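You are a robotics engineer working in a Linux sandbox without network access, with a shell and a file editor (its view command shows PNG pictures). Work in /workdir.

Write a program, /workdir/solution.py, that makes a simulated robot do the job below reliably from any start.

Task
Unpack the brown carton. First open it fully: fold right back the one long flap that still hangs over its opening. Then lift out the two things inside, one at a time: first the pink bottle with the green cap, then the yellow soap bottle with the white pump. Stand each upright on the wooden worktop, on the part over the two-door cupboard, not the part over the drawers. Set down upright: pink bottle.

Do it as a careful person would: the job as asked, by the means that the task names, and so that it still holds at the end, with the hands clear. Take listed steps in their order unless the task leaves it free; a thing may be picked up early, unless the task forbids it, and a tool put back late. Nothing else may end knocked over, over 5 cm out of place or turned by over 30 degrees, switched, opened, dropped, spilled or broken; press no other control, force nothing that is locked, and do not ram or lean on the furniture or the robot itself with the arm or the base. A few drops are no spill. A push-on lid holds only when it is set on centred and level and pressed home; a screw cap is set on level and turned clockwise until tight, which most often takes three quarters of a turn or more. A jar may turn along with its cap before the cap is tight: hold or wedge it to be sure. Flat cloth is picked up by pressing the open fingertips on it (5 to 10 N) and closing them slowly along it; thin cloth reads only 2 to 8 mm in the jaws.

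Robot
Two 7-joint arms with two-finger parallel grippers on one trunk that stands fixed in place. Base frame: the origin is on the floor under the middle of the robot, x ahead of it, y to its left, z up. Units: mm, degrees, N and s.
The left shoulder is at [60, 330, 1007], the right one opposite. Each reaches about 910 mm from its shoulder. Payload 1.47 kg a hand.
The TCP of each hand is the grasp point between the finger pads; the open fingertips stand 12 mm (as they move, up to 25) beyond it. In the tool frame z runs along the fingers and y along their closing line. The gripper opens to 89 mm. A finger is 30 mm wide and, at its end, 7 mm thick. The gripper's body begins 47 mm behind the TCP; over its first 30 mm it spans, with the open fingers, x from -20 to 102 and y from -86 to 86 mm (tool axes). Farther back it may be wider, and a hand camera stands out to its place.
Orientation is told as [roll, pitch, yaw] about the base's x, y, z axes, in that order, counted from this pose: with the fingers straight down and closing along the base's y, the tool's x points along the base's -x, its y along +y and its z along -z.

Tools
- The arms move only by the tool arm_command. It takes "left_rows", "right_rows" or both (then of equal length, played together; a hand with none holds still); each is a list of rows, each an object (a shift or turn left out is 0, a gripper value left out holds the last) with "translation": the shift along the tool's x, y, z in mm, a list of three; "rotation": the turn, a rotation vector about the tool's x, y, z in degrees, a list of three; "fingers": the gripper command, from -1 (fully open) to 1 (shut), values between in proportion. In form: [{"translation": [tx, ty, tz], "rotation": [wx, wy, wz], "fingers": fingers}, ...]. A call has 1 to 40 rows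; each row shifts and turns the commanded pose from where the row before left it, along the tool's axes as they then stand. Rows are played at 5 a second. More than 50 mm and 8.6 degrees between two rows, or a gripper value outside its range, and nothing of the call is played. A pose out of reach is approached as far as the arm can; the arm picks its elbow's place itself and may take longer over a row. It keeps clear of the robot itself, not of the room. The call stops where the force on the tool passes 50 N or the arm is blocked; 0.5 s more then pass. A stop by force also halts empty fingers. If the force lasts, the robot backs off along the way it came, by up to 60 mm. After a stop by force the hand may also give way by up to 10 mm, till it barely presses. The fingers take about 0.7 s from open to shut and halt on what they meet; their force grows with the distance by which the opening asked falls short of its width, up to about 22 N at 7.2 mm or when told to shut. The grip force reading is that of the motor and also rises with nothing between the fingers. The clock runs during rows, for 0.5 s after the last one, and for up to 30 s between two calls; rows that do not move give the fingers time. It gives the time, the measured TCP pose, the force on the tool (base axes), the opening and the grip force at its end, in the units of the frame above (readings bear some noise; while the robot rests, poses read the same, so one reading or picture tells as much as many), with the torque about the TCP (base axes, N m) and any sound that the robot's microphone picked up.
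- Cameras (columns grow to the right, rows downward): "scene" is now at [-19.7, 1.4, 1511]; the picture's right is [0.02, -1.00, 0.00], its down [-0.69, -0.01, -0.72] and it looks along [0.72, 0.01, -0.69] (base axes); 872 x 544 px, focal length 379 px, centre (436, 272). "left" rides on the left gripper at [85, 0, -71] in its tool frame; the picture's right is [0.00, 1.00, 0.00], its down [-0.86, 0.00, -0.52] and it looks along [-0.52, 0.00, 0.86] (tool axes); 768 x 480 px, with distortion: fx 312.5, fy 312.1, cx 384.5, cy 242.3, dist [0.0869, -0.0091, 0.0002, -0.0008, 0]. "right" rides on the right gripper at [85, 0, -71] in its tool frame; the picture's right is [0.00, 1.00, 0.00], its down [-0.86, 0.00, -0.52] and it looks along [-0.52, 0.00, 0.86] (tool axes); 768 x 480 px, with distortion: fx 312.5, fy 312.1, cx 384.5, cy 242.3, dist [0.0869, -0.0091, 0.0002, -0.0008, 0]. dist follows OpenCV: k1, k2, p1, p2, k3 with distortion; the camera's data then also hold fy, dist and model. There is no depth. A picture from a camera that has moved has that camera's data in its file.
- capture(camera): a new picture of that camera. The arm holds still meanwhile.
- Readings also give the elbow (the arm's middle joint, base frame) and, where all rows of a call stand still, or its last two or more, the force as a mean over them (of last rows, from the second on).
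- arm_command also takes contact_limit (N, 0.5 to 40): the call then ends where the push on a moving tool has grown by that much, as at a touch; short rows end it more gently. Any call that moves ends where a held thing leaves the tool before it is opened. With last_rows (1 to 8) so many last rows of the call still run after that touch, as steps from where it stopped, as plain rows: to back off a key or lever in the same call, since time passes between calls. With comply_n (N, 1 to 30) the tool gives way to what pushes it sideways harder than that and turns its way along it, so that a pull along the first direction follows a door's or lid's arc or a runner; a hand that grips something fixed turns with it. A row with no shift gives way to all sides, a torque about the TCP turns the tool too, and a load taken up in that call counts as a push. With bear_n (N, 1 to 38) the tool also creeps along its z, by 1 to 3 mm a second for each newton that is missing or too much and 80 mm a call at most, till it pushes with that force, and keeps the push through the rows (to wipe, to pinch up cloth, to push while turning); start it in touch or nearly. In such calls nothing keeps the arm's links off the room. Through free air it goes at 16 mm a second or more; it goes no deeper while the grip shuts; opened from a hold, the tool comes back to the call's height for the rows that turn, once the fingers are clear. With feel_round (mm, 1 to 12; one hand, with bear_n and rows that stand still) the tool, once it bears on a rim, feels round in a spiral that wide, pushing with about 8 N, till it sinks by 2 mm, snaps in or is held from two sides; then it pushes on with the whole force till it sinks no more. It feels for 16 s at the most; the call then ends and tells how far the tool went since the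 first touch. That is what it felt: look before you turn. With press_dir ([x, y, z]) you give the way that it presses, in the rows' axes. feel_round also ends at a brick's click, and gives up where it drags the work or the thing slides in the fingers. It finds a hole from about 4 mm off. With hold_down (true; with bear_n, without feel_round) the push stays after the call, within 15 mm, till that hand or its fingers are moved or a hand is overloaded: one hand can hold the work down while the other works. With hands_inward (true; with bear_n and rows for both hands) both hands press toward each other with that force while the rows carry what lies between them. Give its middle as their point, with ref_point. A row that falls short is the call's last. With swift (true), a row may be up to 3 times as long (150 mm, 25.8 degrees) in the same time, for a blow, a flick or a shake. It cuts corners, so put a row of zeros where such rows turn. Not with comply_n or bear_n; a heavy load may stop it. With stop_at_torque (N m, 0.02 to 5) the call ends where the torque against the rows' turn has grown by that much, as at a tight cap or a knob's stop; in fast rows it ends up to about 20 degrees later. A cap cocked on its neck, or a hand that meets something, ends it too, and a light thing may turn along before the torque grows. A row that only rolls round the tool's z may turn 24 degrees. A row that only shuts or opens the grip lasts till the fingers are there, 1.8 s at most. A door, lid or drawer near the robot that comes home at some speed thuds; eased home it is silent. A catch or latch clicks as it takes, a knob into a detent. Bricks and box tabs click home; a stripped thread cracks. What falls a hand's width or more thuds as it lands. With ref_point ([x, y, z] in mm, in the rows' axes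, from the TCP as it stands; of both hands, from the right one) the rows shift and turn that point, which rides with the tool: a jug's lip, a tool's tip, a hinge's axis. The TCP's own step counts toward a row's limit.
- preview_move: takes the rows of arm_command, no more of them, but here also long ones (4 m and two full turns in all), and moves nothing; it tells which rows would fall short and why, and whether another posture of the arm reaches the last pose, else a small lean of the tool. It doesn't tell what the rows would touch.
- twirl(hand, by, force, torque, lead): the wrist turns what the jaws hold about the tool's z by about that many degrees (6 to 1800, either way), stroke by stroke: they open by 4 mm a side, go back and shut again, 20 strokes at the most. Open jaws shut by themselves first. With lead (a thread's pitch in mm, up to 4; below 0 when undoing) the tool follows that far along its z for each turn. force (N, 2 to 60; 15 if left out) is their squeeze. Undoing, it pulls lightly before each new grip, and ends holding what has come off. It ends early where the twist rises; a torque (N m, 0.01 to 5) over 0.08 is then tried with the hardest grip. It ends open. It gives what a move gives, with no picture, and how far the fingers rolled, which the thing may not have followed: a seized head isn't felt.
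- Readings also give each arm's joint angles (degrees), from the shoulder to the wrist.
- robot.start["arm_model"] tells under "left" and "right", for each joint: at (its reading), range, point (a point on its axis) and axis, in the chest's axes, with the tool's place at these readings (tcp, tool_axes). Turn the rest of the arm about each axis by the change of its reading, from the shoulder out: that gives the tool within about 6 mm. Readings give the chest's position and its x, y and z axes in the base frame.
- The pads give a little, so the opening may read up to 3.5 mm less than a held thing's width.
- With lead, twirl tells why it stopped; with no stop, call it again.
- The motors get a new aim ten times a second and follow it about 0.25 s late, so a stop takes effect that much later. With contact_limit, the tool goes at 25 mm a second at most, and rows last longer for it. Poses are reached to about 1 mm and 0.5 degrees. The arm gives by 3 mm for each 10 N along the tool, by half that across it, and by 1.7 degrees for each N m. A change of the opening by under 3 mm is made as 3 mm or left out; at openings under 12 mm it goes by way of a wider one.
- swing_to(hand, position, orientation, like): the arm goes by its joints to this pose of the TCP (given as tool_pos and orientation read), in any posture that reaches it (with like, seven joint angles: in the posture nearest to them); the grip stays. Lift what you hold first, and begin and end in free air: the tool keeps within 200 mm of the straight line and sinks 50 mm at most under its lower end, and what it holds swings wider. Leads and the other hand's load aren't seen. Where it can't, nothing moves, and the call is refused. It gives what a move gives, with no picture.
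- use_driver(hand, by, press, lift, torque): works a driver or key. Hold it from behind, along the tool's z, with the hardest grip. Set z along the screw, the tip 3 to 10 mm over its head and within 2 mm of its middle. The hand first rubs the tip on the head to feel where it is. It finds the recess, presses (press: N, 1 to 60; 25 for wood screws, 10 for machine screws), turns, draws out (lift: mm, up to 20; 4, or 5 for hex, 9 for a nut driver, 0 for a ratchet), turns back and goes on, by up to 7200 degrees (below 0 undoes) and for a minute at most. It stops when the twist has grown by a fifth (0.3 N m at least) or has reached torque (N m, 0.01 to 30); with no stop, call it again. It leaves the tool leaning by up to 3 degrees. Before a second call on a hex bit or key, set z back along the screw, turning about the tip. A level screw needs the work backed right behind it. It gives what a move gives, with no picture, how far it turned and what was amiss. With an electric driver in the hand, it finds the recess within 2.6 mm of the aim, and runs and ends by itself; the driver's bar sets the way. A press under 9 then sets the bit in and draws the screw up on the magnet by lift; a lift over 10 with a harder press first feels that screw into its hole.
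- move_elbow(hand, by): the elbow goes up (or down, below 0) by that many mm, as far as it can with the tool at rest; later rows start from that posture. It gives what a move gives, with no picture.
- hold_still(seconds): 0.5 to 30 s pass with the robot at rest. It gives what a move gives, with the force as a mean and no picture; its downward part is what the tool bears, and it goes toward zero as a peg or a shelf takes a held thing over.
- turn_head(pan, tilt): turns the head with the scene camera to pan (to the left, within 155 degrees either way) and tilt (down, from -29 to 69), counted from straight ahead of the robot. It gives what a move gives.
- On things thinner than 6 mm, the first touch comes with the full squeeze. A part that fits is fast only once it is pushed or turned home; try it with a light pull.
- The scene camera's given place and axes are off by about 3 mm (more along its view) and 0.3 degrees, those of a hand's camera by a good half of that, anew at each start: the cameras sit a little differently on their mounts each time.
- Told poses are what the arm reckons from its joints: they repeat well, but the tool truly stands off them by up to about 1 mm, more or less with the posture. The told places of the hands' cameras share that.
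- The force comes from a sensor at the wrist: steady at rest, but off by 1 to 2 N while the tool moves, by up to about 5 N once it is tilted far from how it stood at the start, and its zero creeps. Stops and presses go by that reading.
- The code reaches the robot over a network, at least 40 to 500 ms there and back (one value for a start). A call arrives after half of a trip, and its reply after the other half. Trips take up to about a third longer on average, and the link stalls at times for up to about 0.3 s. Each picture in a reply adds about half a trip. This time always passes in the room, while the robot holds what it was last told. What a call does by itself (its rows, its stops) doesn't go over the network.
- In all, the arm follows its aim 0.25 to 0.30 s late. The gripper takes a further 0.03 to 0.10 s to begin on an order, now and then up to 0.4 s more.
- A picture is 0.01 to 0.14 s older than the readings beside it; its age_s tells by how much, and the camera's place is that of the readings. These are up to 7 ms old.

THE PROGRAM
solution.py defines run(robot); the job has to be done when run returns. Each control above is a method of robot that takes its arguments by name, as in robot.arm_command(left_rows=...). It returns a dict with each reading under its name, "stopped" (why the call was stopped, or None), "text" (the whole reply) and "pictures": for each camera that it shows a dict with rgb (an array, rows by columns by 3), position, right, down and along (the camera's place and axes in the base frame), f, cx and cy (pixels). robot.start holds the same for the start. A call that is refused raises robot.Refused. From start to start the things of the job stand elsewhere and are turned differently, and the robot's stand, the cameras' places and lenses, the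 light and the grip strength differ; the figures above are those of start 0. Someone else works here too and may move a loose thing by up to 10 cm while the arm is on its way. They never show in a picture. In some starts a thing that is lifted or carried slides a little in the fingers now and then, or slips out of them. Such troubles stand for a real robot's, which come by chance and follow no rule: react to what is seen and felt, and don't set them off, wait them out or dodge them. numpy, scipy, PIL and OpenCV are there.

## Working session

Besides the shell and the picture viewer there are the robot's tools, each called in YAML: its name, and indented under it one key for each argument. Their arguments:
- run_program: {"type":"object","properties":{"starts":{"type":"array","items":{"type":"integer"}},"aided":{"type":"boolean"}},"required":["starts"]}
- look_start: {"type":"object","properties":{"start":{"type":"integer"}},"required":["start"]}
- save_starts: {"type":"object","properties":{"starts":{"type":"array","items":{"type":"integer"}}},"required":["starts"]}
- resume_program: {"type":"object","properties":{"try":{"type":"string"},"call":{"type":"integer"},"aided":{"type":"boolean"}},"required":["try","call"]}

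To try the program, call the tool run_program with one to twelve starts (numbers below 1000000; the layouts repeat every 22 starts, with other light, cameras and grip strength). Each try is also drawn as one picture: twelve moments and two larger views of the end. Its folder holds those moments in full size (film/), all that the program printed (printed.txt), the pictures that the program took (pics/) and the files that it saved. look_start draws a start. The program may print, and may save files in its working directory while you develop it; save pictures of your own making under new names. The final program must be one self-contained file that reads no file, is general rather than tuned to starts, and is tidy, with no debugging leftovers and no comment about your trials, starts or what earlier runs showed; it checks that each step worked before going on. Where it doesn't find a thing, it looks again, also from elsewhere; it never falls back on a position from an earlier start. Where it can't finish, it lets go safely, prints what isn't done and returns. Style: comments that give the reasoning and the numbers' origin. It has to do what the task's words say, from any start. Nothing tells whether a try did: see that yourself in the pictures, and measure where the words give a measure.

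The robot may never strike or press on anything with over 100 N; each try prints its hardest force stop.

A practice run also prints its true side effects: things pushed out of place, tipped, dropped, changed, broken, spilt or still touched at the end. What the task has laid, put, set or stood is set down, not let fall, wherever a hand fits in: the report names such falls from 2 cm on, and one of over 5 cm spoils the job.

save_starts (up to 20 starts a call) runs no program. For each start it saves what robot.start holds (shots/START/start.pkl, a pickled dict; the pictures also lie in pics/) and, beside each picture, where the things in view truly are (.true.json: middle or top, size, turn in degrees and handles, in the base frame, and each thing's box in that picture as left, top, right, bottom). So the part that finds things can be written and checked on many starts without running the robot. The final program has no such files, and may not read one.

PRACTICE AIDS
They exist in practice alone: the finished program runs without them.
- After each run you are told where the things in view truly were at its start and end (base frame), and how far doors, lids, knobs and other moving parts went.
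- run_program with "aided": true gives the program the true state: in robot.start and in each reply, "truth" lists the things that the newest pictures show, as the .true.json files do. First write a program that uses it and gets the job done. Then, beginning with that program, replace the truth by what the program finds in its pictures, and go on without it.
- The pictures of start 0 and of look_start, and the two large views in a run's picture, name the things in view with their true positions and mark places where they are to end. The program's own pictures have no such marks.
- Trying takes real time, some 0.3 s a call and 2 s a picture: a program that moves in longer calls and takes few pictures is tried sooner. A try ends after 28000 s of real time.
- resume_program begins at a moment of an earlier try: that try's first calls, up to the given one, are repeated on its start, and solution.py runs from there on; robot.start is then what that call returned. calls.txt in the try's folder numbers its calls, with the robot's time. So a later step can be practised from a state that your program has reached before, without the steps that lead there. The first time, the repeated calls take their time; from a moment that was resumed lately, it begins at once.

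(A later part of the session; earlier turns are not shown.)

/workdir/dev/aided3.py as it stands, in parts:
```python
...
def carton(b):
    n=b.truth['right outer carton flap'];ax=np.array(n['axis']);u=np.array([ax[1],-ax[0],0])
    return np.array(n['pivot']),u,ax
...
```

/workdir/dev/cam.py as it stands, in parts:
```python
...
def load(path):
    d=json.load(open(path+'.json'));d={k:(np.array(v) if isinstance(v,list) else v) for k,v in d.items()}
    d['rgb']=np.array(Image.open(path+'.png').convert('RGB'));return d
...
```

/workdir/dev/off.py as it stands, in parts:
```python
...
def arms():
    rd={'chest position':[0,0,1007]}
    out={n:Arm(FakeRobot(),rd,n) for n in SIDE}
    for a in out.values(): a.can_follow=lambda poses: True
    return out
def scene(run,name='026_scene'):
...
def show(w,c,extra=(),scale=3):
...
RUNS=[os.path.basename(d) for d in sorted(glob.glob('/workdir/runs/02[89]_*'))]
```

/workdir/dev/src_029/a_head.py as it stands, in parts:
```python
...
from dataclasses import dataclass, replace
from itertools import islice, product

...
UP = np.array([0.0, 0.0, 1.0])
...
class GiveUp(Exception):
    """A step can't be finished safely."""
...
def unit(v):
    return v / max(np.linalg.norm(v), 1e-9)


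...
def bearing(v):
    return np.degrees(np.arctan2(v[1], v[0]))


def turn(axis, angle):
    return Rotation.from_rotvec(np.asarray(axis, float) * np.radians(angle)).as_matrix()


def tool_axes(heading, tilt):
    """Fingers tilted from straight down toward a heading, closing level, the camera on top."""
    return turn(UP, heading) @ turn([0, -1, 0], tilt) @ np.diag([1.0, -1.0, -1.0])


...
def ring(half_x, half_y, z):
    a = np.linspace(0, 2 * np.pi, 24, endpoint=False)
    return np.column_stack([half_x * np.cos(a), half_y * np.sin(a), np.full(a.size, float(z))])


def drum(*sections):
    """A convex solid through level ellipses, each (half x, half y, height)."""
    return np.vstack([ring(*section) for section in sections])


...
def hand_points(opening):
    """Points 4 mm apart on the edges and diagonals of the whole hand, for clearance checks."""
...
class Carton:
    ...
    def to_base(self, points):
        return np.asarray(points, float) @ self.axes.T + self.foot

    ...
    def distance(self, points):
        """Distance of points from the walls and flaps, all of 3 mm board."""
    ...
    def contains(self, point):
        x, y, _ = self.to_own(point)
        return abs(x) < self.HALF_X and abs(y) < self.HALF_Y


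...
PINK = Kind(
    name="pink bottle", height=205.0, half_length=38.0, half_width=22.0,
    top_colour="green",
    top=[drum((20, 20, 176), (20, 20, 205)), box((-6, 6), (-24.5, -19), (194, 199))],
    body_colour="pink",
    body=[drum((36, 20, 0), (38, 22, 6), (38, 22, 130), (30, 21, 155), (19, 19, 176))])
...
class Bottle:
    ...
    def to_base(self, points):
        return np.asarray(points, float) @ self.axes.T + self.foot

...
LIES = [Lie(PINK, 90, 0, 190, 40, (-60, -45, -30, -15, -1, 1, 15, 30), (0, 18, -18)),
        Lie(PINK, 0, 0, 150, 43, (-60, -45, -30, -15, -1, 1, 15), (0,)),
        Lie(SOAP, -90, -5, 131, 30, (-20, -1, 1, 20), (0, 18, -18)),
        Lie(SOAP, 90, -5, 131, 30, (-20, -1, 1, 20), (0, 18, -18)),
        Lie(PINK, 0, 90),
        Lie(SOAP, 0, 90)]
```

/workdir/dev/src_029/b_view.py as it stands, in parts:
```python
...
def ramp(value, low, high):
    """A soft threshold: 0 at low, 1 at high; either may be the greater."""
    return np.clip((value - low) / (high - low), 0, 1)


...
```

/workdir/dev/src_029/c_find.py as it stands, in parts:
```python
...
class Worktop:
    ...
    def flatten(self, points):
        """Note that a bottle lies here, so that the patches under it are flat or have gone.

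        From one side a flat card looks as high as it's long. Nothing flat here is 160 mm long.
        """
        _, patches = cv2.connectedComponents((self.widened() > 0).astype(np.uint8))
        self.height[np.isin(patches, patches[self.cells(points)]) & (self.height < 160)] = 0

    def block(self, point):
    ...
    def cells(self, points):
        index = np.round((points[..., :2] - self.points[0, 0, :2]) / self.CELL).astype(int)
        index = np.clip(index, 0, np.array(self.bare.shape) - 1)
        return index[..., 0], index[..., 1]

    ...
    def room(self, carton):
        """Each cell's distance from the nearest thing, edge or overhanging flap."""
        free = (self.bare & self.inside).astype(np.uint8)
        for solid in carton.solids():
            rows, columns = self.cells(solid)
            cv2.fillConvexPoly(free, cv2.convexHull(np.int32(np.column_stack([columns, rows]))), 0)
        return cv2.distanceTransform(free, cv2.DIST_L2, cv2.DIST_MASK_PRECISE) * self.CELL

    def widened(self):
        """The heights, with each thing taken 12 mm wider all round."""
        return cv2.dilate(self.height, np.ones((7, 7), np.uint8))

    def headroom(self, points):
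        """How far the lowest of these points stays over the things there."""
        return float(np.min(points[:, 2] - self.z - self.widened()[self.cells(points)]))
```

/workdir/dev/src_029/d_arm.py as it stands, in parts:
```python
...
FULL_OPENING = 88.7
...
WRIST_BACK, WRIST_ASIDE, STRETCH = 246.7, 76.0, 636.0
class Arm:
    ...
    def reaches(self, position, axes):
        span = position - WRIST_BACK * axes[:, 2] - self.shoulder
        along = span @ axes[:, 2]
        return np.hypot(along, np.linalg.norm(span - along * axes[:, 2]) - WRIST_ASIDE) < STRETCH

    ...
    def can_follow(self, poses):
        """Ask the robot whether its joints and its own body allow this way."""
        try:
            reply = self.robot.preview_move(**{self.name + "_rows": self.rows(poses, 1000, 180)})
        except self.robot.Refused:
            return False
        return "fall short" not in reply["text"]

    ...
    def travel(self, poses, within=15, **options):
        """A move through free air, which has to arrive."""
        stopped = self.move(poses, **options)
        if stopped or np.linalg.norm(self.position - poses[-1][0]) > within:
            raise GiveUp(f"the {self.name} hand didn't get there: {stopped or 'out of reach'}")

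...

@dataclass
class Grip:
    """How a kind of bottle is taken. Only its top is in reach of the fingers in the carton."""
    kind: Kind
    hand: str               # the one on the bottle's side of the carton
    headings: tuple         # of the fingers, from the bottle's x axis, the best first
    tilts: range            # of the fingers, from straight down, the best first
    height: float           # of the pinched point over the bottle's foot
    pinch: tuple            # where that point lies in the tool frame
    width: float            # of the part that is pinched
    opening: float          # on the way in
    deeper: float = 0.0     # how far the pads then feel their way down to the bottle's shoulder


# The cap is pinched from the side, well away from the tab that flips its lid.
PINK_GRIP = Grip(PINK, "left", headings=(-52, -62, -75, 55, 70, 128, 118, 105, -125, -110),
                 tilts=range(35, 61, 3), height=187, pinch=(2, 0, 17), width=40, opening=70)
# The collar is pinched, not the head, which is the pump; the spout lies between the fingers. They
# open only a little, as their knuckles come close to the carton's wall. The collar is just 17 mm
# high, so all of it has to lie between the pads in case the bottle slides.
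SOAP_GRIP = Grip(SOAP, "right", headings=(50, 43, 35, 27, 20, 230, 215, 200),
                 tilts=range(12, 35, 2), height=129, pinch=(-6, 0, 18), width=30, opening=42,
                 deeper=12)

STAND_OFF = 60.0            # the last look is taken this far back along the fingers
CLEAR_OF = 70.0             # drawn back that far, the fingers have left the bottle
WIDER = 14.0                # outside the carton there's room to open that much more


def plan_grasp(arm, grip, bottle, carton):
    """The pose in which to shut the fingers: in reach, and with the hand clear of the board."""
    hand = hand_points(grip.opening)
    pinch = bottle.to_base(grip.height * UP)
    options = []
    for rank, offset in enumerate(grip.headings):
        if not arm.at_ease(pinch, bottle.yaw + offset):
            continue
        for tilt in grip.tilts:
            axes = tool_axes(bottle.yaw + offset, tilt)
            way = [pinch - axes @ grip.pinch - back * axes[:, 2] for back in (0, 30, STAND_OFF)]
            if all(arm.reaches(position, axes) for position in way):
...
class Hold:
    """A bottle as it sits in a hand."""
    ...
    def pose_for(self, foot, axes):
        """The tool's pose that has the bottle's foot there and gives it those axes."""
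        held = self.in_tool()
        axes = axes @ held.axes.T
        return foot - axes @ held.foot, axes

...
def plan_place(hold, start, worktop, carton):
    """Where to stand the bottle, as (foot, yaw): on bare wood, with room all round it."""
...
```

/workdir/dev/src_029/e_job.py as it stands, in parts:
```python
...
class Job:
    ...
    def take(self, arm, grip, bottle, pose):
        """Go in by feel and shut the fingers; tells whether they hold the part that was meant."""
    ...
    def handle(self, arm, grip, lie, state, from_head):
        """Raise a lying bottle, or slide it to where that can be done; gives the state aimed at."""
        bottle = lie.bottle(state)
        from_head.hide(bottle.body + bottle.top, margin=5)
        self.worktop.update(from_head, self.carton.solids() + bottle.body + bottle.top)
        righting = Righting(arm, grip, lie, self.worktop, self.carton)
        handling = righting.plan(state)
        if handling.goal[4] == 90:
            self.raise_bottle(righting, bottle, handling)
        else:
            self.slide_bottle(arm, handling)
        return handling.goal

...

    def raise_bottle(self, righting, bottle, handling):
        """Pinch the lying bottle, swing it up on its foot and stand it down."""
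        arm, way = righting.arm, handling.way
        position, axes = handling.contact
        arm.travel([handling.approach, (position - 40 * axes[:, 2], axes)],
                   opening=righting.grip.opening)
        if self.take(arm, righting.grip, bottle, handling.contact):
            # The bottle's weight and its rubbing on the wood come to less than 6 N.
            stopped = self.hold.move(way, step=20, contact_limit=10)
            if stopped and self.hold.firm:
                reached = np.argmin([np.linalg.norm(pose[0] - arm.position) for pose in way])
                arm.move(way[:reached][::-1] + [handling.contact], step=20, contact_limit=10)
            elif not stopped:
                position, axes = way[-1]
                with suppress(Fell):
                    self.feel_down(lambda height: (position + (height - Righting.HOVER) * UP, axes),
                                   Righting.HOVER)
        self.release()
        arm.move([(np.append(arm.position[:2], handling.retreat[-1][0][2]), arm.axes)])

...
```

View /workdir/runs/029_start171/pics/048_scene.png

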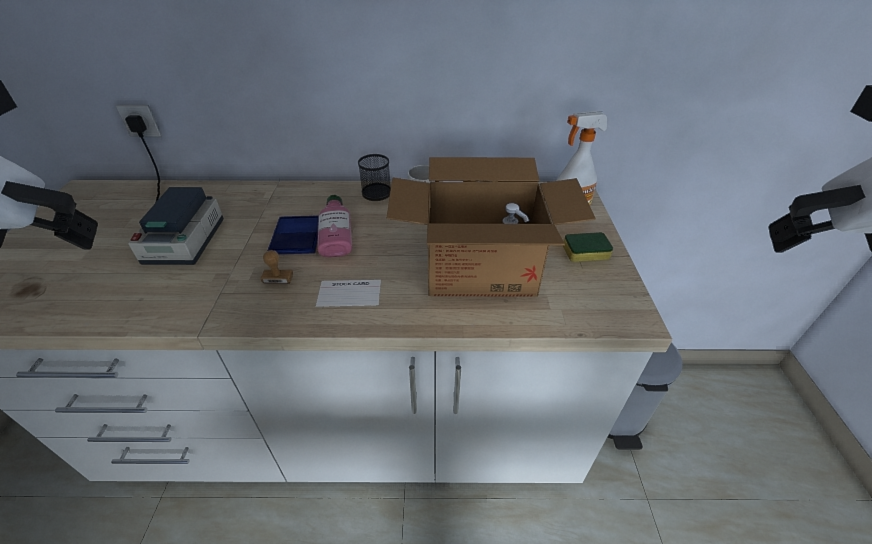

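View /tmp/v.png

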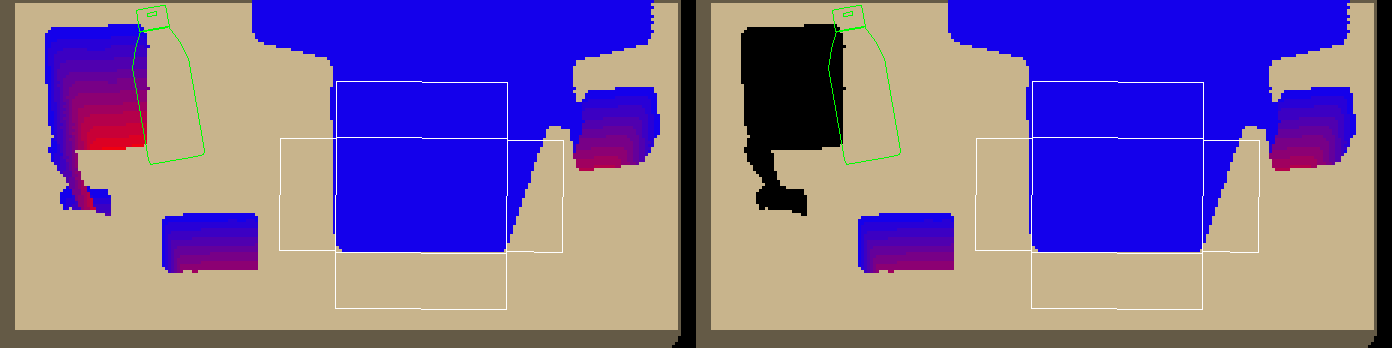

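```bash
cd /workdir && sed -n 28,52p runs/029_start171/calls.txt | cut -c1-140; python - <<'P'
import json,glob
f=sorted(glob.glob('/workdir/shots/*/pics/*scene*.true.json'))
print(len(f),f[:2])
d=json.load(open(f[0]))
for t in (d if isinstance(d,list) else d.get('things',d)): print(str(t)[:200])
P
```

```text
28 52.9 s capture
29 54.8 s arm_command
30 55.1 s capture
31 57.3 s arm_command
32 57.5 s capture
33 58.0 s capture
34 61.0 s arm_command
35 62.2 s arm_command
36 64.1 s arm_command
37 65.7 s arm_command
38 69.5 s arm_command
39 69.8 s capture
40 74.0 s arm_command
41 74.3 s capture
42 80.0 s arm_command
43 84.0 s arm_command
44 85.8 s arm_command
40 ['/workdir/shots/0/pics/000_scene.true.json', '/workdir/shots/1/pics/000_scene.true.json']
{'name': 'right outer carton flap', 'centre': [664.0, -100.0, 1076.0], 'handles': [[635.0, -100.0, 1096.0]], 'moves': 'turns', 'axis': [0.0, 1.0, 0.0], 'pivot': [694.0, -100.0, 1054.0], 'now': 35.0, '
{'name': 'conditioner bottle', 'centre': [618.0, -50.0, 972.0], 'size': [76.0, 44.0, 195.0], 'yaw': 0.0, 'tilt': 0, 'foot_top_z': [875.0, 1070.0], 'box': [456, 214, 478, 242]}
{'name': 'hand soap bottle', 'centre': [618.0, -150.0, 945.0], 'size': [92.0, 62.0, 140.0], 'yaw': 0.0, 'tilt': 0, 'foot_top_z': [875.0, 1015.0], 'box': [504, 232, 521, 243]}
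{'name': 'left outer carton flap', 'centre': [504.0, -100.0, 1060.0], 'handles': [[470.0, -100.0, 1067.0]], 'moves': 'turns', 'axis': [0.0, -1.0, 0.0], 'pivot': [541.0, -100.0, 1054.0], 'now': 170.0, 
{'name': 'rear inner carton flap', 'centre': [618.0, 51.0, 1056.0], 'handles': [[618.0, 86.0, 1062.0]], 'moves': 'turns', 'axis': [-1.0, 0.0, 0.0], 'pivot': [618.0, 14.0, 1050.0], 'now': 170.0, 'shut_
{'name': 'conditioner bottle flip lid', 'centre': [618.0, -50.0, 1075.0], 'handles': [[618.0, -73.0, 1071.0]], 'moves': 'turns', 'axis': [-1.0, 0.0, 0.0], 'pivot': [618.0, -30.0, 1071.0], 'now': -0.0,
{'name': 'soap pump', 'centre': [612.0, -154.0, 1033.0], 'handles': [[618.0, -150.0, 1043.0]], 'moves': 'slides', 'axis': [0.0, 0.0, -1.0], 'now': -0.0, 'shut_open': [0.0, 13.0], 'box': [510, 221, 531
{'name': 'front inner carton flap', 'centre': [618.0, -251.0, 1056.0], 'handles': [[618.0, -286.0, 1062.0]], 'moves': 'turns', 'axis': [1.0, 0.0, 0.0], 'pivot': [618.0, -214.0, 1050.0], 'now': 170.0, 
```

```bash
cd /workdir && python - <<'P'
import re
def sub(f,a,b):
    s=open(f).read(); assert s.count(a)==1,(f,a,s.count(a)); open(f,'w').write(s.replace(a,b))
sub('src/c_find.py','''        """Note that a bottle lies here, so that the patches under it are flat or have gone.

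        From one side a flat card looks as high as it's long. Nothing flat here is 160 mm long.
        """
        _, patches = cv2.connectedComponents((self.widened() > 0).astype(np.uint8))
        self.height[np.isin(patches, patches[self.cells(points)]) & (self.height < 160)] = 0
''','''        """Note that a bottle lies on these points, so that what's under it is flat or has gone.

        From one side a flat card looks as high as it's long. So the whole of a patch that it lies
        on counts as flat, unless it's too high even for that (160 mm) or slender (under 44 mm).
        """
        under = np.zeros(self.bare.shape, np.uint8)
        under[self.cells(points)] = 1
        under = cv2.dilate(under, np.ones((9, 9))) > 0
        broad = cv2.morphologyEx(np.uint8(self.height > 0), cv2.MORPH_OPEN, np.ones((11, 11)))
        _, patches = cv2.connectedComponents(cv2.dilate(broad, np.ones((5, 5))))
        touched = np.isin(patches, patches[under]) & (patches > 0)
        self.height[(under | touched) & (self.height < 160)] = 0
''')
s=open('src/d_arm.py').read()
i=s.index('@dataclass\nclass Handling:')
s=s[:i]+'''@dataclass
class Handling:
    """The tool's poses for one handling of a lying bottle, and the state that it's left in."""
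    grip: Grip              # None if it's slid under the shut fingertips
    approach: tuple
    contact: tuple
    way: list
    retreat: list
    goal: np.ndarray


@lru_cache(maxsize=None)
def hand_and_wrist(opening):
    """Points for clearance checks. The wrist's middle may lie to any side of the tool's axis."""
    wrist = drum((60, 60, -200), (126, 126, -WRIST_BACK), (70, 70, -310))
    return np.vstack([hand_points(opening)[::3], wrist])


class Righting:
    """Plans how a lying bottle is stood up again.

    The pads give way to about 0.25 N m, and a level bottle hangs on its top with up to 0.3. So its
    foot stays on the worktop until it's steep, and the hand turns along with it. Where there's no
    room or reach for that, it's first laid elsewhere or, if too wide for the jaws, slid aside.
    """

    HOVER = 20.0            # of the bottle over the worktop, before it's felt down
    RUN_UP = 120.0          # the hand comes in along the fingers from that far

    def __init__(self, arm, grip, lie, worktop, carton):
        self.arm, self.lie, self.worktop, self.carton = arm, lie, worktop, carton
        kind = lie.kind
        # The fingertips reach 10 mm past the bottle's axis, which lies 22 over the worktop.
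        self.by_top = replace(grip, height=lie.height, width=lie.width, opening=lie.width + 22,
                              pinch=(0, 0, 14), deeper=0)
        # Held over its centre of mass, it stays level.
        girth = 2 * (kind.half_length if lie.roll else kind.half_width)
        self.by_body = replace(self.by_top, height=BALANCE * kind.height, width=girth,
                               opening=min(girth + 22, FULL_OPENING))
        self.skin = np.vstack(kind.top + [ring(kind.half_length - 6, kind.half_width - 6, height)
                                          for height in np.arange(8, 0.65 * kind.height, 15)])
        roomy = worktop.room(carton) > kind.half_length + 8
        self.places = worktop.points[::5, ::5][roomy[::5, ::5]]

    def plan(self, start):
        self.worktop.flatten(self.lie.bottle(start).to_base(self.skin))
        for options in (self.raisings(start), self.shifts(start), self.slides(start)):
            for option in islice(options, 15):
                poses = [option.approach, option.contact, *option.way, *option.retreat]
                if self.arm.can_follow(poses):
                    return option
        raise GiveUp(f"the {self.lie.kind.name} lies where it can't be stood up")

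    def clear(self, points, over, beside):
        return self.worktop.headroom(points) > over and self.carton.distance(points).min() > beside

    def hand_fits(self, poses, opening):
        hands = (hand_and_wrist(opening) @ axes.T + position for position, axes in poses)
        return (all(self.arm.reaches(*pose) for pose in poses)
                and all(self.clear(hand, 0, 6) for hand in hands))

    def bottle_fits(self, states):
        """It may pass over the map's lowest level, which is also that of shadows."""
        bottles = map(self.lie.bottle, states)
        return all(self.clear(bottle.to_base(self.skin), -15, 0) for bottle in bottles)

    def run_up(self, position, axes):
        return [(position - back * axes[:, 2], axes) for back in np.linspace(self.RUN_UP, 0, 4)]

    def retreat(self, position, axes):
        """Back along the fingers, then up over the carton and a standing bottle."""
        back = position - CLEAR_OF * axes[:, 2]
        return [(back, axes), (np.append(back[:2], self.carton.z + 250), axes)]

    def grasps(self, start, grip, leans, cants):
        """The ways in that the hand has room for, each as (lean, cant, poses)."""
        pinch, along = self.lie.bottle(start).to_base(grip.height * UP), turn(UP, start[3])[:, 0]
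        for cant, lean in product(cants, leans):
            axes = turn(along, cant) @ tool_axes(start[3] + 180 * (lean < 0), abs(lean))
            way_in = self.run_up(pinch - axes @ grip.pinch, axes)
            if self.hand_fits(way_in, grip.opening):
                yield lean, cant, way_in

    def through(self, start, grip, way_in, states, goal):
        """The handling that takes the bottle through these states; None if something's in the way."""
        hold = Hold(self.arm, grip, self.lie.bottle(start), way_in[-1])

        def pose(state):
            bottle = self.lie.bottle(state)
            return hold.pose_for(bottle.foot, bottle.axes)

        end = pose(goal)
        if not self.hand_fits([end] + self.retreat(*end), grip.opening):
            return None
        way = [pose(state) for state in states]
        if not (self.hand_fits(way, grip.opening) and self.bottle_fits(states[1:])):
            return None
        return Handling(grip, way_in[0], way_in[-1], way, self.retreat(*end), goal)

    def raisings(self, start):
        """Ways to stand it on a free place, those that shift and turn it least first."""
        grasps = self.grasps(start, self.by_top, self.lie.leans, self.lie.cants)
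        distances = np.linalg.norm(self.places[:, :2] - start[:2], axis=1)
        options = product(grasps, np.argsort(distances)[:60:4], range(-180, 181, 45))

        def cost(option):
            """A steep hand at the end keeps the wrist high and clear of things."""
            (lean, cant, _), place, spin = option
            return lean + 2 * abs(cant) + distances[place] + abs(spin) / 2

        shares = np.linspace(0, 1, 13)[1:]
        for (_, _, way_in), place, spin in sorted(options, key=cost):
            goal = np.array([*self.places[place], start[3] + spin, 90])
            # It rises evenly, but shifts and turns mostly once its foot is off the wood.
            states = start + np.outer(shares ** 2, goal - start)
            states[:, 4] = start[4] + shares * (90 - start[4])
            states[:, 2] += self.HOVER * ramp(states[:, 4], 50, 75)
            if handling := self.through(start, self.by_top, way_in, states, goal):
                yield handling

    def shifts(self, start):
        """Ways to lay it where it can be raised, turned as little as will do and near the robot."""
        grip = self.by_body
        if grip.width > FULL_OPENING - 10:
            return
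        grasps = list(self.grasps(start, grip, (1, -1, 20, -20, 35, -35, 50, -50, 60, -60), (0,)))
        middle = self.lie.bottle(start).to_base(grip.height * UP)

        def state(point, heading, lifted=0):
            """With the pinched point there."""
            foot = point - grip.height * turn(UP, heading)[:, 0]
            return np.array([*foot[:2], start[2] + lifted, heading, start[4]])

        def cost(option):
            place, spin = option
            return np.linalg.norm(place - self.arm.shoulder) + abs(spin)

        for place, spin in sorted(product(self.places[::2], range(-150, 151, 30)), key=cost):
            goal = state(place, start[3] + spin)
            if not self.bottle_fits([goal]):
                continue
            for lifted, (_, _, way_in) in product((40, 100), grasps):
                states = [state(middle + k * (place - middle), start[3] + k * spin, lifted)
                          for k in np.linspace(0, 1, 11)] + [goal + (0, 0, self.HOVER, 0, 0)]
                if handling := self.through(start, grip, way_in, states, goal):
                    if any(self.raisings(goal)):
                        yield handling
                    break

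    def slides(self, start):
        """Ways to slide it to where it can be raised, short ones toward the shoulder first."""
        spot = self.lie.bottle(start).to_base(self.by_body.height * UP)
        spot[2] += spot[2] - start[2]       # on top of the body, over its centre of mass
        outward = bearing(spot - self.arm.shoulder)
        for far, direction in product(range(30, 220, 30), (180, 150, 210, 120, 240, 90, 270)):
            shift = far * turn(UP, outward + direction)[:, 0]
            states = [start + (*(share * shift), 0, 0) for share in (0.25, 0.5, 0.75, 1)]
            if (self.worktop.setback[self.worktop.cells(spot + shift)] < 45
                    or not self.bottle_fits(states) or not any(self.raisings(states[-1]))):
                continue
            for aside, tilt in product((0, 30, -30), (30, 45, 60)):
                axes = tool_axes(outward + aside, tilt)
                position = spot - axes @ (-15, 0, 24)       # the shut fingertips' lower edge
                way_in = self.run_up(position, axes)
                way = [(position + share * shift, axes) for share in (0.5, 1)]
                retreat = self.retreat(*way[-1])
                if self.hand_fits(way_in + way + retreat, 0):
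                    yield Handling(None, way_in[0], way_in[-1], way, retreat, states[-1])
                    break
'''
open('src/d_arm.py','w').write(s)
sub('src/a_head.py','from itertools import','from functools import lru_cache\nfrom itertools import')
sub('src/a_head.py','''@dataclass
class Bottle:''','''BALANCE = 0.38              # a bottle's centre of mass lies at about that share of its height


@dataclass
class Bottle:''')
sub('src/e_job.py','''        righting = Righting(arm, grip, lie, self.worktop, self.carton)
        handling = righting.plan(state)
        if handling.goal[4] == 90:
            self.raise_bottle(righting, bottle, handling)
''','''        handling = Righting(arm, grip, lie, self.worktop, self.carton).plan(state)
        if handling.grip:
            self.move_bottle(arm, bottle, handling)
''')
sub('src/e_job.py','"""Raise a lying bottle, or slide it to where','"""Raise a lying bottle, or get it to where')
sub('src/e_job.py','''    def raise_bottle(self, righting, bottle, handling):
        """Pinch the lying bottle, swing it up on its foot and stand it down."""
        arm, way = righting.arm, handling.way
        position, axes = handling.contact
        arm.travel([handling.approach, (position - 40 * axes[:, 2], axes)],
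                   opening=righting.grip.opening)
        if self.take(arm, righting.grip, bottle, handling.contact):
''','''    def move_bottle(self, arm, bottle, handling):
        """Pinch the lying bottle, take it along the planned way and set it down by feel."""
        way, (position, axes) = handling.way, handling.contact
        arm.travel([handling.approach, (position - 40 * axes[:, 2], axes)],
                   opening=handling.grip.opening)
        if self.take(arm, handling.grip, bottle, handling.contact):
''')
P
python --version; cat > /tmp/mc.py <<'P'
exec(open('/workdir/dev/off.py').read())
import time,copy
from collections import Counter
from multiprocessing import Pool
cv2.setNumThreads(1)
def one(k):
    run=RUNS[k];A=arms();rng=np.random.default_rng(k)
    v,c,w0=scene(run)
    b=Bottle(PINK,c.to_base([0,50,5]),c.axes)
    pose=plan_grasp(A['left'],PINK_GRIP,b,c)
    foot,yaw=plan_place(Hold(A['left'],PINK_GRIP,b,pose),b.foot,w0,c)
    out=[];res=[]
    for h in range(0,360,30):
        st=np.array([*(foot[:2]+rng.normal(0,25,2)+22*turn(UP,h)[:2,0]),870,h,0]);lie=LIES[0]
        w=copy.deepcopy(w0);R=Righting(A['left'],PINK_GRIP,lie,w,c)
        pts=lie.bottle(st).to_base(R.skin)
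        if c.distance(pts).min()<0 or any(c.contains(p) for p in pts): out.append('  #  ');continue
        t=time.time();r=None
        try: r=R.plan(st);q='R' if r.goal[4]==90 else 'L' if r.grip else 'S'
        except GiveUp: q='-'
        out.append(f'{q}{time.time()-t:3.0f}s');res.append((h,q,st,r and r.goal))
    print(run[-3:],np.round([c.x,c.y]),np.round(foot[:2]),' '.join(out),flush=True)
    return res
with Pool(os.cpu_count()) as p: res=p.map(one,range(0,22,2))
pickle.dump(res,open('/tmp/mc.pkl','wb'))
tab={}
for r in res:
    for h,q,*_ in r: tab.setdefault(h,Counter())[q]+=1
print({h:dict(t) for h,t in sorted(tab.items())})
P
nproc; time OMP_NUM_THREADS=1 OPENBLAS_NUM_THREADS=1 timeout 560 python /tmp/mc.py
```

```text
Python 3.13.15
2
154 [613. -97.] [738. 158.] -  0s -  0s L  0s S  0s R  0s R  1s R  1s R  0s   #   -  0s -  1s L  1s
150 [ 737. -102.] [740. 148.] L  0s -  0s S  0s S  0s R  0s R  0s R  0s L  2s   #     #   -  2s -  1s
156 [661. -95.] [738. 150.] -  0s S  1s S  1s -  0s S  0s R  1s R  1s R  1s   #     #   -  0s L  0s
152 [665. -47.] [744. 202.] -  0s -  1s S  0s S  0s S  1s R  1s R  1s S  1s   #     #   -  1s L  0s
158 [656. -48.] [740. 196.] -  0s L  0s L  0s -  0s L  0s R  0s R  1s R  0s   #     #   -  1s -  1s
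162 [722.  20.] [728. 265.] L  0s -  1s S  0s -  0s R  0s R  0s R  0s R  0s   #     #     #   -  0s
160 [604. -47.] [744. 242.] -  0s -  1s L  0s R  0s L  0s R  0s R  0s S  1s   #   L  0s L  0s -  1s
164 [602. -55.] [732. 235.] -  0s -  1s -  1s R  0s L  0s R  1s R  0s S  0s   #     #   -  1s L  0s
166 [730. -77.] [742. 172.] L  0s -  1s S  0s S  0s R  0s R  1s R  1s R  1s   #     #     #   -  2s
170 [621.   4.] [727. 275.] -  0s -  0s S  1s L  0s R  0s R  0s R  0s S  0s   #     #   L  0s -  1s
168 [687. -55.] [790. 187.] -  0s -  0s -  0s S  0s R  0s R  0s R  1s S  1s   #     #   -  1s L  0s
{0: {'L': 3, '-': 8}, 30: {'-': 9, 'S': 1, 'L': 1}, 60: {'S': 6, 'L': 3, '-': 2}, 90: {'S': 5, '-': 3, 'R': 2, 'L': 1}, 120: {'R': 6, 'S': 2, 'L': 3}, 150: {'R': 11}, 180: {'R': 11}, 210: {'L': 1, 'S': 5, 'R': 5}, 270: {'-': 1, 'L': 1}, 300: {'-': 7, 'L': 2}, 330: {'-': 6, 'L': 5}}
real	0m33.223s
user	1m0.543s
sys	0m0.255s
```

```bash
cd /workdir && cat > /tmp/why.py <<'P'
exec(open('/workdir/dev/off.py').read())
import copy
res=pickle.load(open('/tmp/mc.pkl','rb'));A=arms();ims=[]
for k,r in zip(range(0,22,2),res):
    v,c,w0=scene(RUNS[k])
    for h,q,st,goal in r:
        if q!='-': continue
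        w=copy.deepcopy(w0);lie=LIES[0];R=Righting(A['left'],PINK_GRIP,lie,w,c);b=lie.bottle(st);w.flatten(b.to_base(R.skin))
        g=R.by_body;pinch=b.to_base(g.height*UP);t=''
        for lean in (1,20,35,50,60,-1,-20,-35,-50,-60):
            axes=tool_axes(st[3]+180*(lean<0),abs(lean));wi=R.run_up(pinch-axes@g.pinch,axes)
            if not all(R.arm.reaches(*p) for p in wi): t+='  --reach-- ';continue
            hs=[hand_and_wrist(g.opening)@a.T+p for p,a in wi]
            t+=f' h{min(w.headroom(x) for x in hs):4.0f} c{min(c.distance(x).min() for x in hs):4.0f}'
        print(RUNS[k][-3:],h,pinch[:2].round(),t)
        ims.append(cv2.resize(show(w,c,[(s,(0,255,0)) for s in b.body+b.top],2),(350,174)))
ims=ims[:32];ims+=[0*ims[0]]*(-len(ims)%4)
Image.fromarray(np.vstack([np.hstack(ims[i:i+4]) for i in range(0,len(ims),4)])).save('/tmp/v.png')
P
python /tmp/why.py
```

```text
150 30 [843. 201.]   --reach--   --reach--  h  14 c  -1 h  11 c  -1 h   9 c  -0  --reach--   --reach--   --reach--   --reach--   --reach-- 
150 300 [787.  96.]   --reach--   --reach--  h  14 c   0 h  11 c  24 h -12 c  41  --reach--   --reach--   --reach--   --reach--   --reach-- 
150 330 [810. 107.]   --reach--  h  18 c  -1 h  14 c   0 h  11 c  20 h  -4 c  34  --reach--   --reach--   --reach--   --reach--   --reach-- 
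152 0 [849. 189.]   --reach--   --reach--  h  14 c  -1 h  11 c  -1 h   8 c  -1  --reach--   --reach--   --reach--   --reach--   --reach-- 
152 30 [820. 191.]   --reach--   --reach--  h  14 c  -1 h  11 c  -1 h   9 c  -1  --reach--   --reach--   --reach--   --reach--   --reach-- 
152 300 [815. 120.]   --reach--   --reach--  h  14 c  17 h  11 c  35 h -28 c  37  --reach--   --reach--   --reach--   --reach--   --reach-- 
154 0 [822. 154.]   --reach--  h  18 c  32 h  14 c   1 h  11 c   4 h  -3 c   0  --reach--   --reach--   --reach--   --reach--   --reach-- 
154 30 [866. 224.]   --reach--   --reach--  h  14 c   2 h  11 c  -1 h -23 c  -1  --reach--   --reach--   --reach--   --reach--   --reach-- 
154 270 [730.  36.]   --reach--   --reach--  h  14 c   6 h -24 c  12 h -73 c  14  --reach--   --reach--   --reach--   --reach--   --reach-- 
154 300 [772.  55.]   --reach--  h  18 c  -1 h  14 c   7 h  11 c  34 h -22 c  34  --reach--   --reach--   --reach--   --reach--   --reach-- 
156 0 [864. 194.]   --reach--   --reach--  h -21 c   6 h -33 c  -1 h -52 c   7  --reach--   --reach--   --reach--   --reach--   --reach-- 
156 90 [754. 287.]   --reach--   --reach--   --reach--   --reach--   --reach--   --reach--   --reach--   --reach--   --reach--   --reach-- 
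156 300 [765.  43.]   --reach--  h  18 c  -1 h  14 c  -1 h  11 c  -1 h  -2 c  -1  --reach--   --reach--   --reach--   --reach--   --reach-- 
158 0 [796. 163.]   --reach--  h  18 c  -1 h  14 c  -1 h  11 c  -1 h -15 c   1  --reach--   --reach--   --reach--   --reach--   --reach-- 
158 90 [716. 318.]   --reach--   --reach--   --reach--   --reach--   --reach--   --reach--   --reach--   --reach--   --reach--   --reach-- 
158 300 [799. 116.]   --reach--   --reach--  h  14 c  14 h  11 c  26 h -33 c  29  --reach--   --reach--   --reach--   --reach--   --reach-- 
158 330 [786. 155.]   --reach--  h  18 c  -1 h  14 c  -1 h  11 c  20 h -14 c  29  --reach--   --reach--   --reach--   --reach--   --reach-- 
160 0 [816. 224.]   --reach--  h  -0 c  40 h -18 c   6 h -30 c   2 h  -9 c   4  --reach--   --reach--   --reach--   --reach--   --reach-- 
160 30 [811. 299.]   --reach--  h  18 c  36 h  14 c   2 h  11 c  -1 h   2 c  -0  --reach--   --reach--   --reach--   --reach--   --reach-- 
160 330 [812. 208.]   --reach--  h  18 c  40 h  -1 c  46 h -47 c  55 h -61 c  67  --reach--   --reach--   --reach--   --reach--   --reach-- 
162 30 [833. 333.]   --reach--  h  18 c  18 h  14 c  -0 h  11 c  -1 h -37 c  -1  --reach--   --reach--   --reach--   --reach--   --reach-- 
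162 90 [712. 332.]  h -16 c  58  --reach--   --reach--   --reach--   --reach--  h -14 c  22  --reach--   --reach--   --reach--   --reach-- 
162 330 [802. 212.]   --reach--  h   7 c  -1 h -14 c  -1 h -43 c   6 h -62 c  22  --reach--   --reach--   --reach--   --reach--   --reach-- 
164 0 [849. 211.]   --reach--   --reach--  h  14 c   5 h  11 c   3 h   9 c   3  --reach--   --reach--   --reach--   --reach--   --reach-- 
164 30 [779. 212.]   --reach--  h  18 c   4 h  14 c  -1 h  11 c  -1 h -12 c  -1  --reach--   --reach--   --reach--   --reach--   --reach-- 
164 60 [773. 353.]   --reach--  h -11 c  47 h  -7 c   4 h  10 c  -0 h   6 c  -1  --reach--   --reach--   --reach--   --reach--   --reach-- 
164 300 [824. 154.]   --reach--   --reach--  h  14 c  68 h -41 c  98 h -71 c 114  --reach--   --reach--   --reach--   --reach--   --reach-- 
166 30 [854. 248.]   --reach--   --reach--  h  14 c  -1 h  11 c  -1 h   9 c  -1  --reach--   --reach--   --reach--   --reach--   --reach-- 
166 330 [826. 125.]   --reach--   --reach--  h  14 c  -1 h  11 c  14 h   7 c  30  --reach--   --reach--   --reach--   --reach--   --reach-- 
168 0 [879. 159.]   --reach--   --reach--  h  14 c  -1 h  11 c  -1 h   5 c  -1  --reach--   --reach--   --reach--   --reach--   --reach-- 
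168 30 [893. 209.]   --reach--   --reach--   --reach--  h  11 c  -1 h   9 c  -1  --reach--   --reach--   --reach--   --reach--   --reach-- 
168 60 [890. 297.]   --reach--   --reach--   --reach--   --reach--   --reach--   --reach--   --reach--   --reach--   --reach--   --reach-- 
168 300 [840. 101.]   --reach--   --reach--   --reach--  h  11 c  31 h -13 c  31  --reach--   --reach--   --reach--   --reach--   --reach-- 
170 0 [818. 305.]   --reach--  h -72 c  48 h -76 c   6 h -76 c  -0 h -79 c   7  --reach--   --reach--   --reach--   --reach--   --reach-- 
170 30 [848. 333.]   --reach--   --reach--  h  14 c   3 h  11 c  -1 h -33 c  -1  --reach--   --reach--   --reach--   --reach--   --reach-- 
170 330 [783. 226.]   --reach--  h  18 c   1 h  14 c  12 h  11 c  24 h  -8 c  35  --reach--   --reach--   --reach--   --reach--   --reach-- 
```

View /tmp/v.png

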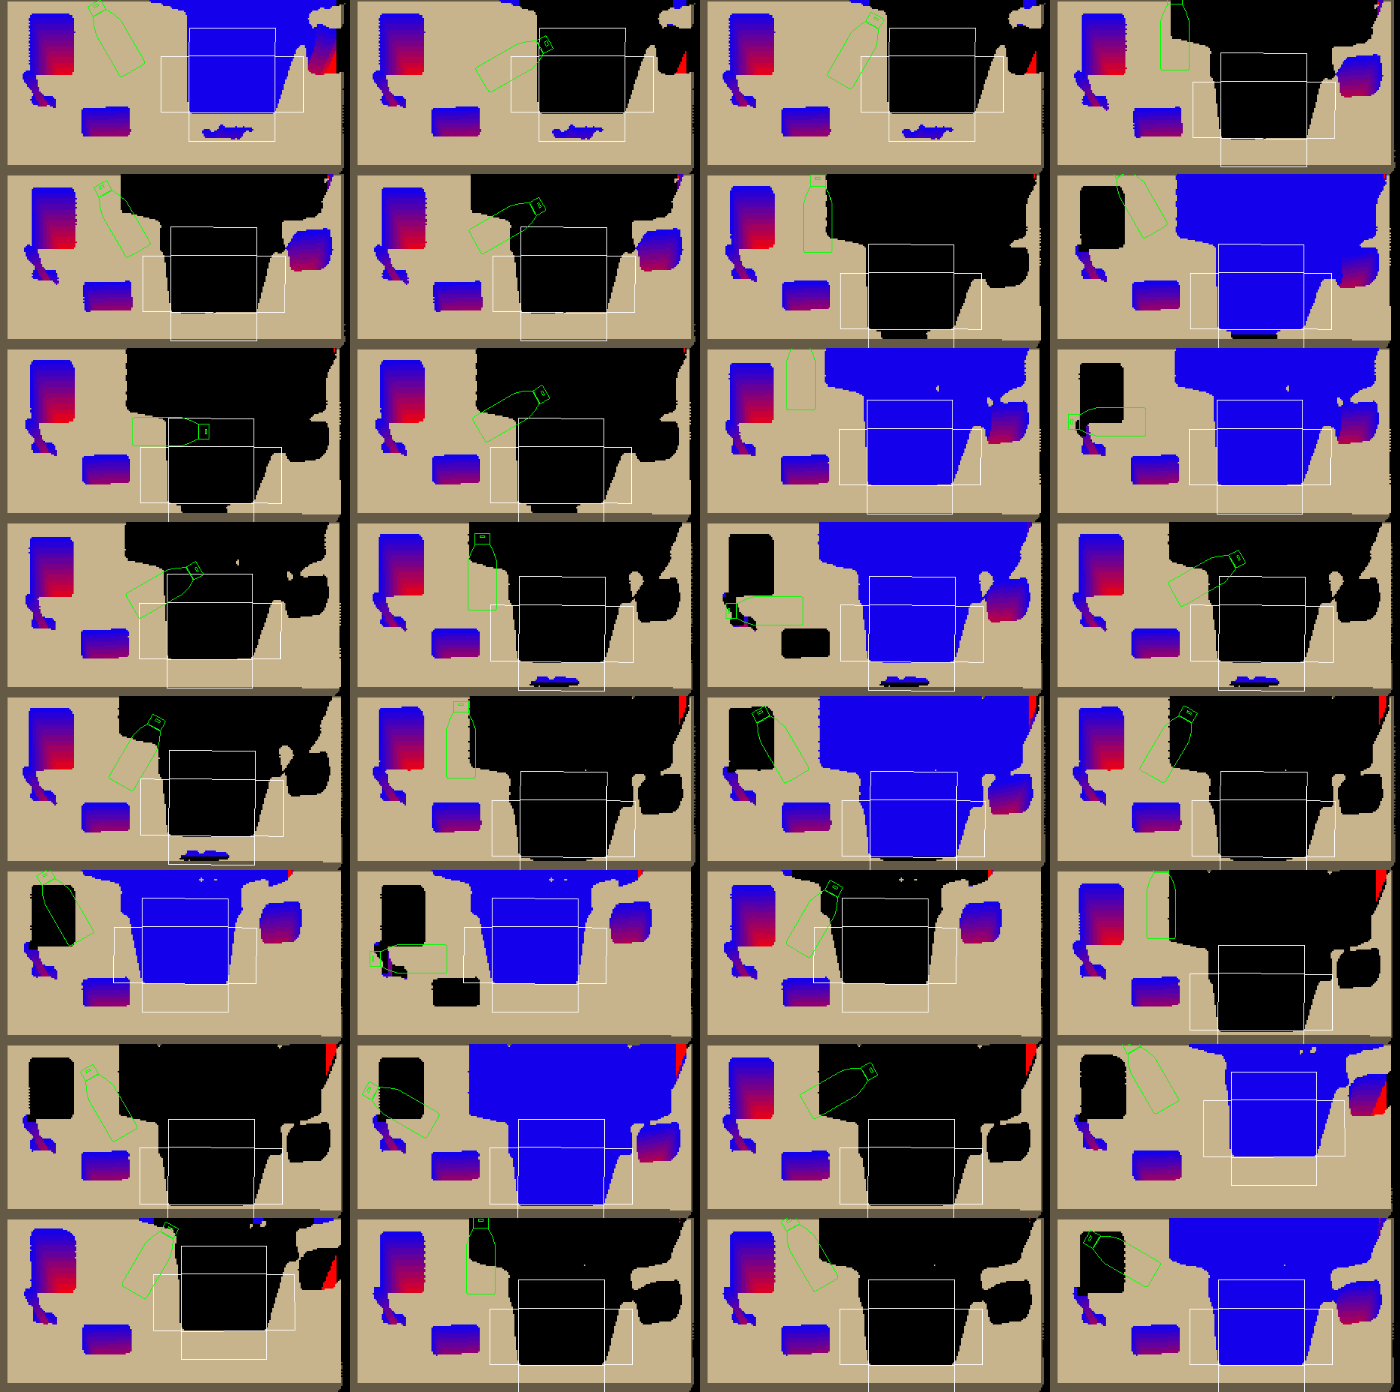

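```bash
cd /workdir && cat dev/kin.py | head -60; python - <<'P'
import pickle,numpy as np
np.set_printoptions(precision=1,suppress=True)
s=pickle.load(open('/workdir/shots/0/start.pkl','rb'))
m=s['arm_model']['left']
for k,v in m.items():
    if isinstance(v,list) and isinstance(v[0],dict):
        for j in v: print(j)
    else: print(k,v)
P
grep -h 'raise_bottle\|take<raise\|feel_down<raise' runs/02[2-7]*/log.txt | grep ' l ' | cut -c1-200 | head -12
```

```text
import numpy as np,pickle
from scipy.spatial.transform import Rotation as Rot
from scipy.optimize import least_squares
S=pickle.load(open('/workdir/shots/0/start.pkl','rb'))
def fk(hand,q,full=False):
    m=S['arm_model'][hand];R=np.eye(3);t=np.array([0,0,1007.]);pts=[];ax=[]
    for a,p,q0,qi in zip(m['axis'],m['point'],m['at'],q):
        a=np.array(a);a/=np.linalg.norm(a);p=np.array(p)
        pts.append(R@p+t);ax.append(R@a)
        r=Rot.from_rotvec(a*np.radians(qi-q0)).as_matrix()
        t=t+R@(p-r@p);R=R@r
    P=R@np.array(m['tcp'])+t;T=R@np.array(m['tool_axes']).T
    return (P,T,np.array(pts),np.array(ax)) if full else (P,T)
if __name__=='__main__':
    np.set_printoptions(precision=2,suppress=True)
    for h in('left','right'):
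        P,T,pts,ax=fk(h,np.zeros(7),True);print(P,T,pts,ax,sep='\n')
    for q4 in range(0,60,5):
        P,T,pts,ax=fk('right',[0,0,0,q4,0,0,0],True);print(q4,np.linalg.norm(pts[4]-pts[0]))
at [57.94, -15.66, -19.87, 86.2, -5.56, 108.45, -143.02]
range [[-175.0, 175.0], [-116.0, 118.0], [-175.0, 175.0], [-3.0, 181.0], [-175.0, 175.0], [-95.0, 178.0], [-175.0, 175.0]]
point [[60.0, 330.0, 0.0], [60.0, 330.0, 0.0], [18.0, 397.0, 282.1], [58.4, 366.2, 295.5], [302.8, 191.5, 477.2], [302.8, 191.5, 477.2], [363.6, 145.7, 380.3]]
axis [[0.0, 0.0, -1.0], [0.8475, 0.5308, 0.0], [0.1433, -0.2288, -0.9629], [0.6234, 0.7765, -0.0917], [-0.7575, 0.5706, -0.3172], [0.6016, 0.7988, 0.0002], [-0.0007, 0.0003, 1.0]]
slides [False, False, False, False, False, False, False]
tcp [363.7, 145.7, 230.5]
tool_axes [[-1.0, 0.0, -0.0007], [0.0, 1.0, -0.0003], [0.0007, -0.0003, -1.0]]
raise_bottle<stand_up l 12 t 78.5 [661.4, 412.6, 946.0] [-17.8, 1.1, 107.3] F [-0.1, -0.1, 0.1] op 62.0 q [ -6  16  -2 107  -2  40 -78] 
take<raise_bottle l 4 t 80.7 [673.2, 417.5, 907.9] [-17.8, 1.1, 107.4] F [0.0, -0.3, 0.1] op 62.0 q [ -6  20  -2 106  -2  36 -78] 
raise_bottle<stand_up l 28 t 97.0 [724.0, 274.3, 1083.1] [11.4, -88.8, -56.7] F [-0.2, 0.1, -2.9] op 40.9 q [ -58   78   90   77 -176  -26  -82] 
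feel_down<raise_bottle l 22 t 99.7 [725.0, 275.2, 1068.1] [-3.8, -88.9, -42.0] F [-0.2, 0.0, -2.9] op 40.9 q [ -58   76   82   78 -158  -27  -98] stopped in row 10 (left hand): the force on the tool c
raise_bottle<stand_up l 2 t 103.8 [675.3, 324.8, 1123.0] [-3.3, -88.9, -42.3] F [-0.2, -0.1, 0.3] op 62.0 q [ -69   66   81   86 -147  -33 -100] 
raise_bottle<stand_up l 11 t 88.6 [641.1, 392.7, 942.3] [-18.6, 14.1, 111.8] F [-0.2, 0.1, -0.1] op 61.9 q [ -5  10  -3 116  17  33 -86] 
take<raise_bottle l 5 t 91.2 [656.6, 387.4, 904.8] [-18.6, 14.0, 112.3] F [-0.3, 0.4, 0.1] op 61.9 q [ -5  16  -2 115  18  28 -87] 
raise_bottle<stand_up l 28 t 108.9 [721.0, 267.8, 1083.1] [-1.3, -75.0, -34.5] F [-0.9, -0.4, -2.9] op 40.8 q [   4   32  -26   94  -73  -59 -119] 
feel_down<raise_bottle l 22 t 112.2 [721.3, 267.1, 1068.2] [1.0, -75.1, -37.2] F [-0.2, -0.4, -1.7] op 40.8 q [   4   33  -25   96  -71  -60 -122] stopped in row 12 (left hand): the force on the tool 
raise_bottle<stand_up l 1 t 116.8 [666.4, 307.1, 1119.9] [1.0, -75.1, -37.0] F [-0.4, -0.8, 0.8] op 61.9 q [   2   22  -29  102  -80  -63 -118] 
raise_bottle<stand_up l 7 t 118.6 [550.4, 286.2, 940.8] [-18.8, 14.3, 142.9] F [-0.9, 0.1, 0.4] op 61.9 q [ 37  -7 -29 136 -25  31  -8] 
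take<raise_bottle l 4 t 121.9 [564.8, 291.4, 905.0] [-18.4, 14.7, 143.1] F [-0.8, 0.4, 0.2] op 61.9 q [ 36   0 -30 136 -21  24 -11] 
```

```bash
cd /workdir && ls runs/028_start157/film | head -20; grep -n capture runs/028_start157/calls.txt | tail -14 | tr '\n' ' '
```

```text
00_0s.png
01_21s.png
02_36s.png
03_55s.png
04_70s.png
05_91s.png
06_103s.png
07_129s.png
08_160s.png
09_179s.png
10_193s.png
11_207s.png
57:57 86.0 s capture 62:62 96.4 s capture 64:64 99.8 s capture 75:75 121.7 s capture 77:77 125.8 s capture 90:90 167.5 s capture 91:91 167.7 s capture 92:92 168.0 s capture 94:94 172.2 s capture 96:96 174.7 s capture 105:105 189.7 s capture 107:107 193.4 s capture 113:113 206.9 s capture 114:114 207.1 s capture 
```

```bash
cd /workdir && cat > /tmp/mc2.py <<'P'
exec(open('/workdir/dev/off.py').read())
import time,copy
from collections import Counter
from multiprocessing import Pool
cv2.setNumThreads(1)
res=pickle.load(open('/tmp/mc.pkl','rb'))
HP={}
BALL=np.vstack([ring(r,r,z) for r,z in((35,-55),(62,-20),(62,20),(35,55))])
def dir_fits(self,poses,opening):
    if opening not in HP: HP[opening]=np.vstack([hand_points(opening)[::3],drum((55,55,-200),(55,55,-250),(55,55,-300))])
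    for p,a in poses:
        if not self.arm.reaches(p,a): return False
        w=p-WRIST_BACK*a[:,2];s=self.arm.shoulder-w;o=unit(s-(s@a[:,2])*a[:,2]);w=w+76*o
        pts=np.vstack([HP[opening]@a.T+p,BALL+w,BALL+w+100*unit(self.arm.shoulder-w)])
        if not self.clear(pts,0,6): return False
    return True
def one(i):
    k=2*i;A=arms();v,c,w0=scene(RUNS[k]);out=Counter();t=''
    for h,q,st,goal in res[i]:
        if q!='-': continue
        out['n']+=1;t+=f' {h}:'
        for mode in ('H','D','HD','S','HS'):
            w=copy.deepcopy(w0);lie=LIES[0];R=Righting(A['left'],PINK_GRIP,lie,w,c);w.flatten(lie.bottle(st).to_base(R.skin))
            if 'D' in mode: R.hand_fits=dir_fits.__get__(R)
            def sh(s):
                for hh in (78,55,35) if 'H' in mode else (78,):
                    R.by_body=replace(R.by_body,height=hh)
                    if any(R.shifts(s)): R.by_body=replace(R.by_body,height=78);return True
                R.by_body=replace(R.by_body,height=78)
            ok=any(R.raisings(st)) or sh(st) or any(R.slides(st))
            if not ok and 'S' in mode:
                ra=R.raisings
                class X(Righting):
                    def raisings(s,state): return [1] if sh(state) else []
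                x=copy.copy(R);x.__class__=X;ok=any(x.slides(st))
            out[mode]+=bool(ok);t+=mode+',' if ok else ''
    print(RUNS[k][-3:],t,flush=True)
    return out
with Pool(2) as p: print(sum(p.map(one,range(11)),Counter()))
P
time OMP_NUM_THREADS=1 OPENBLAS_NUM_THREADS=1 timeout 560 python /tmp/mc2.py
```

```text
154  0:H,D,HD,S,HS, 30:D,HD,S,HS, 270: 300:H,HD,S,HS,
156  0: 90: 300:HD,
150  30:D,HD,S,HS, 300:H,HD,S,HS, 330:H,HD,S,HS,
158  0:HS, 90:H,HD,HS, 300:H,HD,S,HS, 330:S,HS,
160  0:HD,S,HS, 30:H,D,HD,S,HS, 330:D,HD,S,HS,
152  0:HS, 30: 300:S,HS,
162  30:D,HD,S,HS, 90:H,HD,HS, 330:
164  0:H,D,HD,S,HS, 30:D,HD,S,HS, 60:H,D,HD,S,HS, 300:S,HS,
166  30:D,HD,S,HS, 330:H,HD,S,HS,
170  0:S,HS, 30:D,HD,S,HS, 330:H,HD,S,HS,
168  0:S,HS, 30: 60:D,HD,HS, 300:H,D,HD,S,HS,
Counter({'n': 36, 'HS': 29, 'S': 24, 'HD': 23, 'H': 13, 'D': 13})
real	2m44.844s
user	5m4.330s
sys	0m0.194s
```

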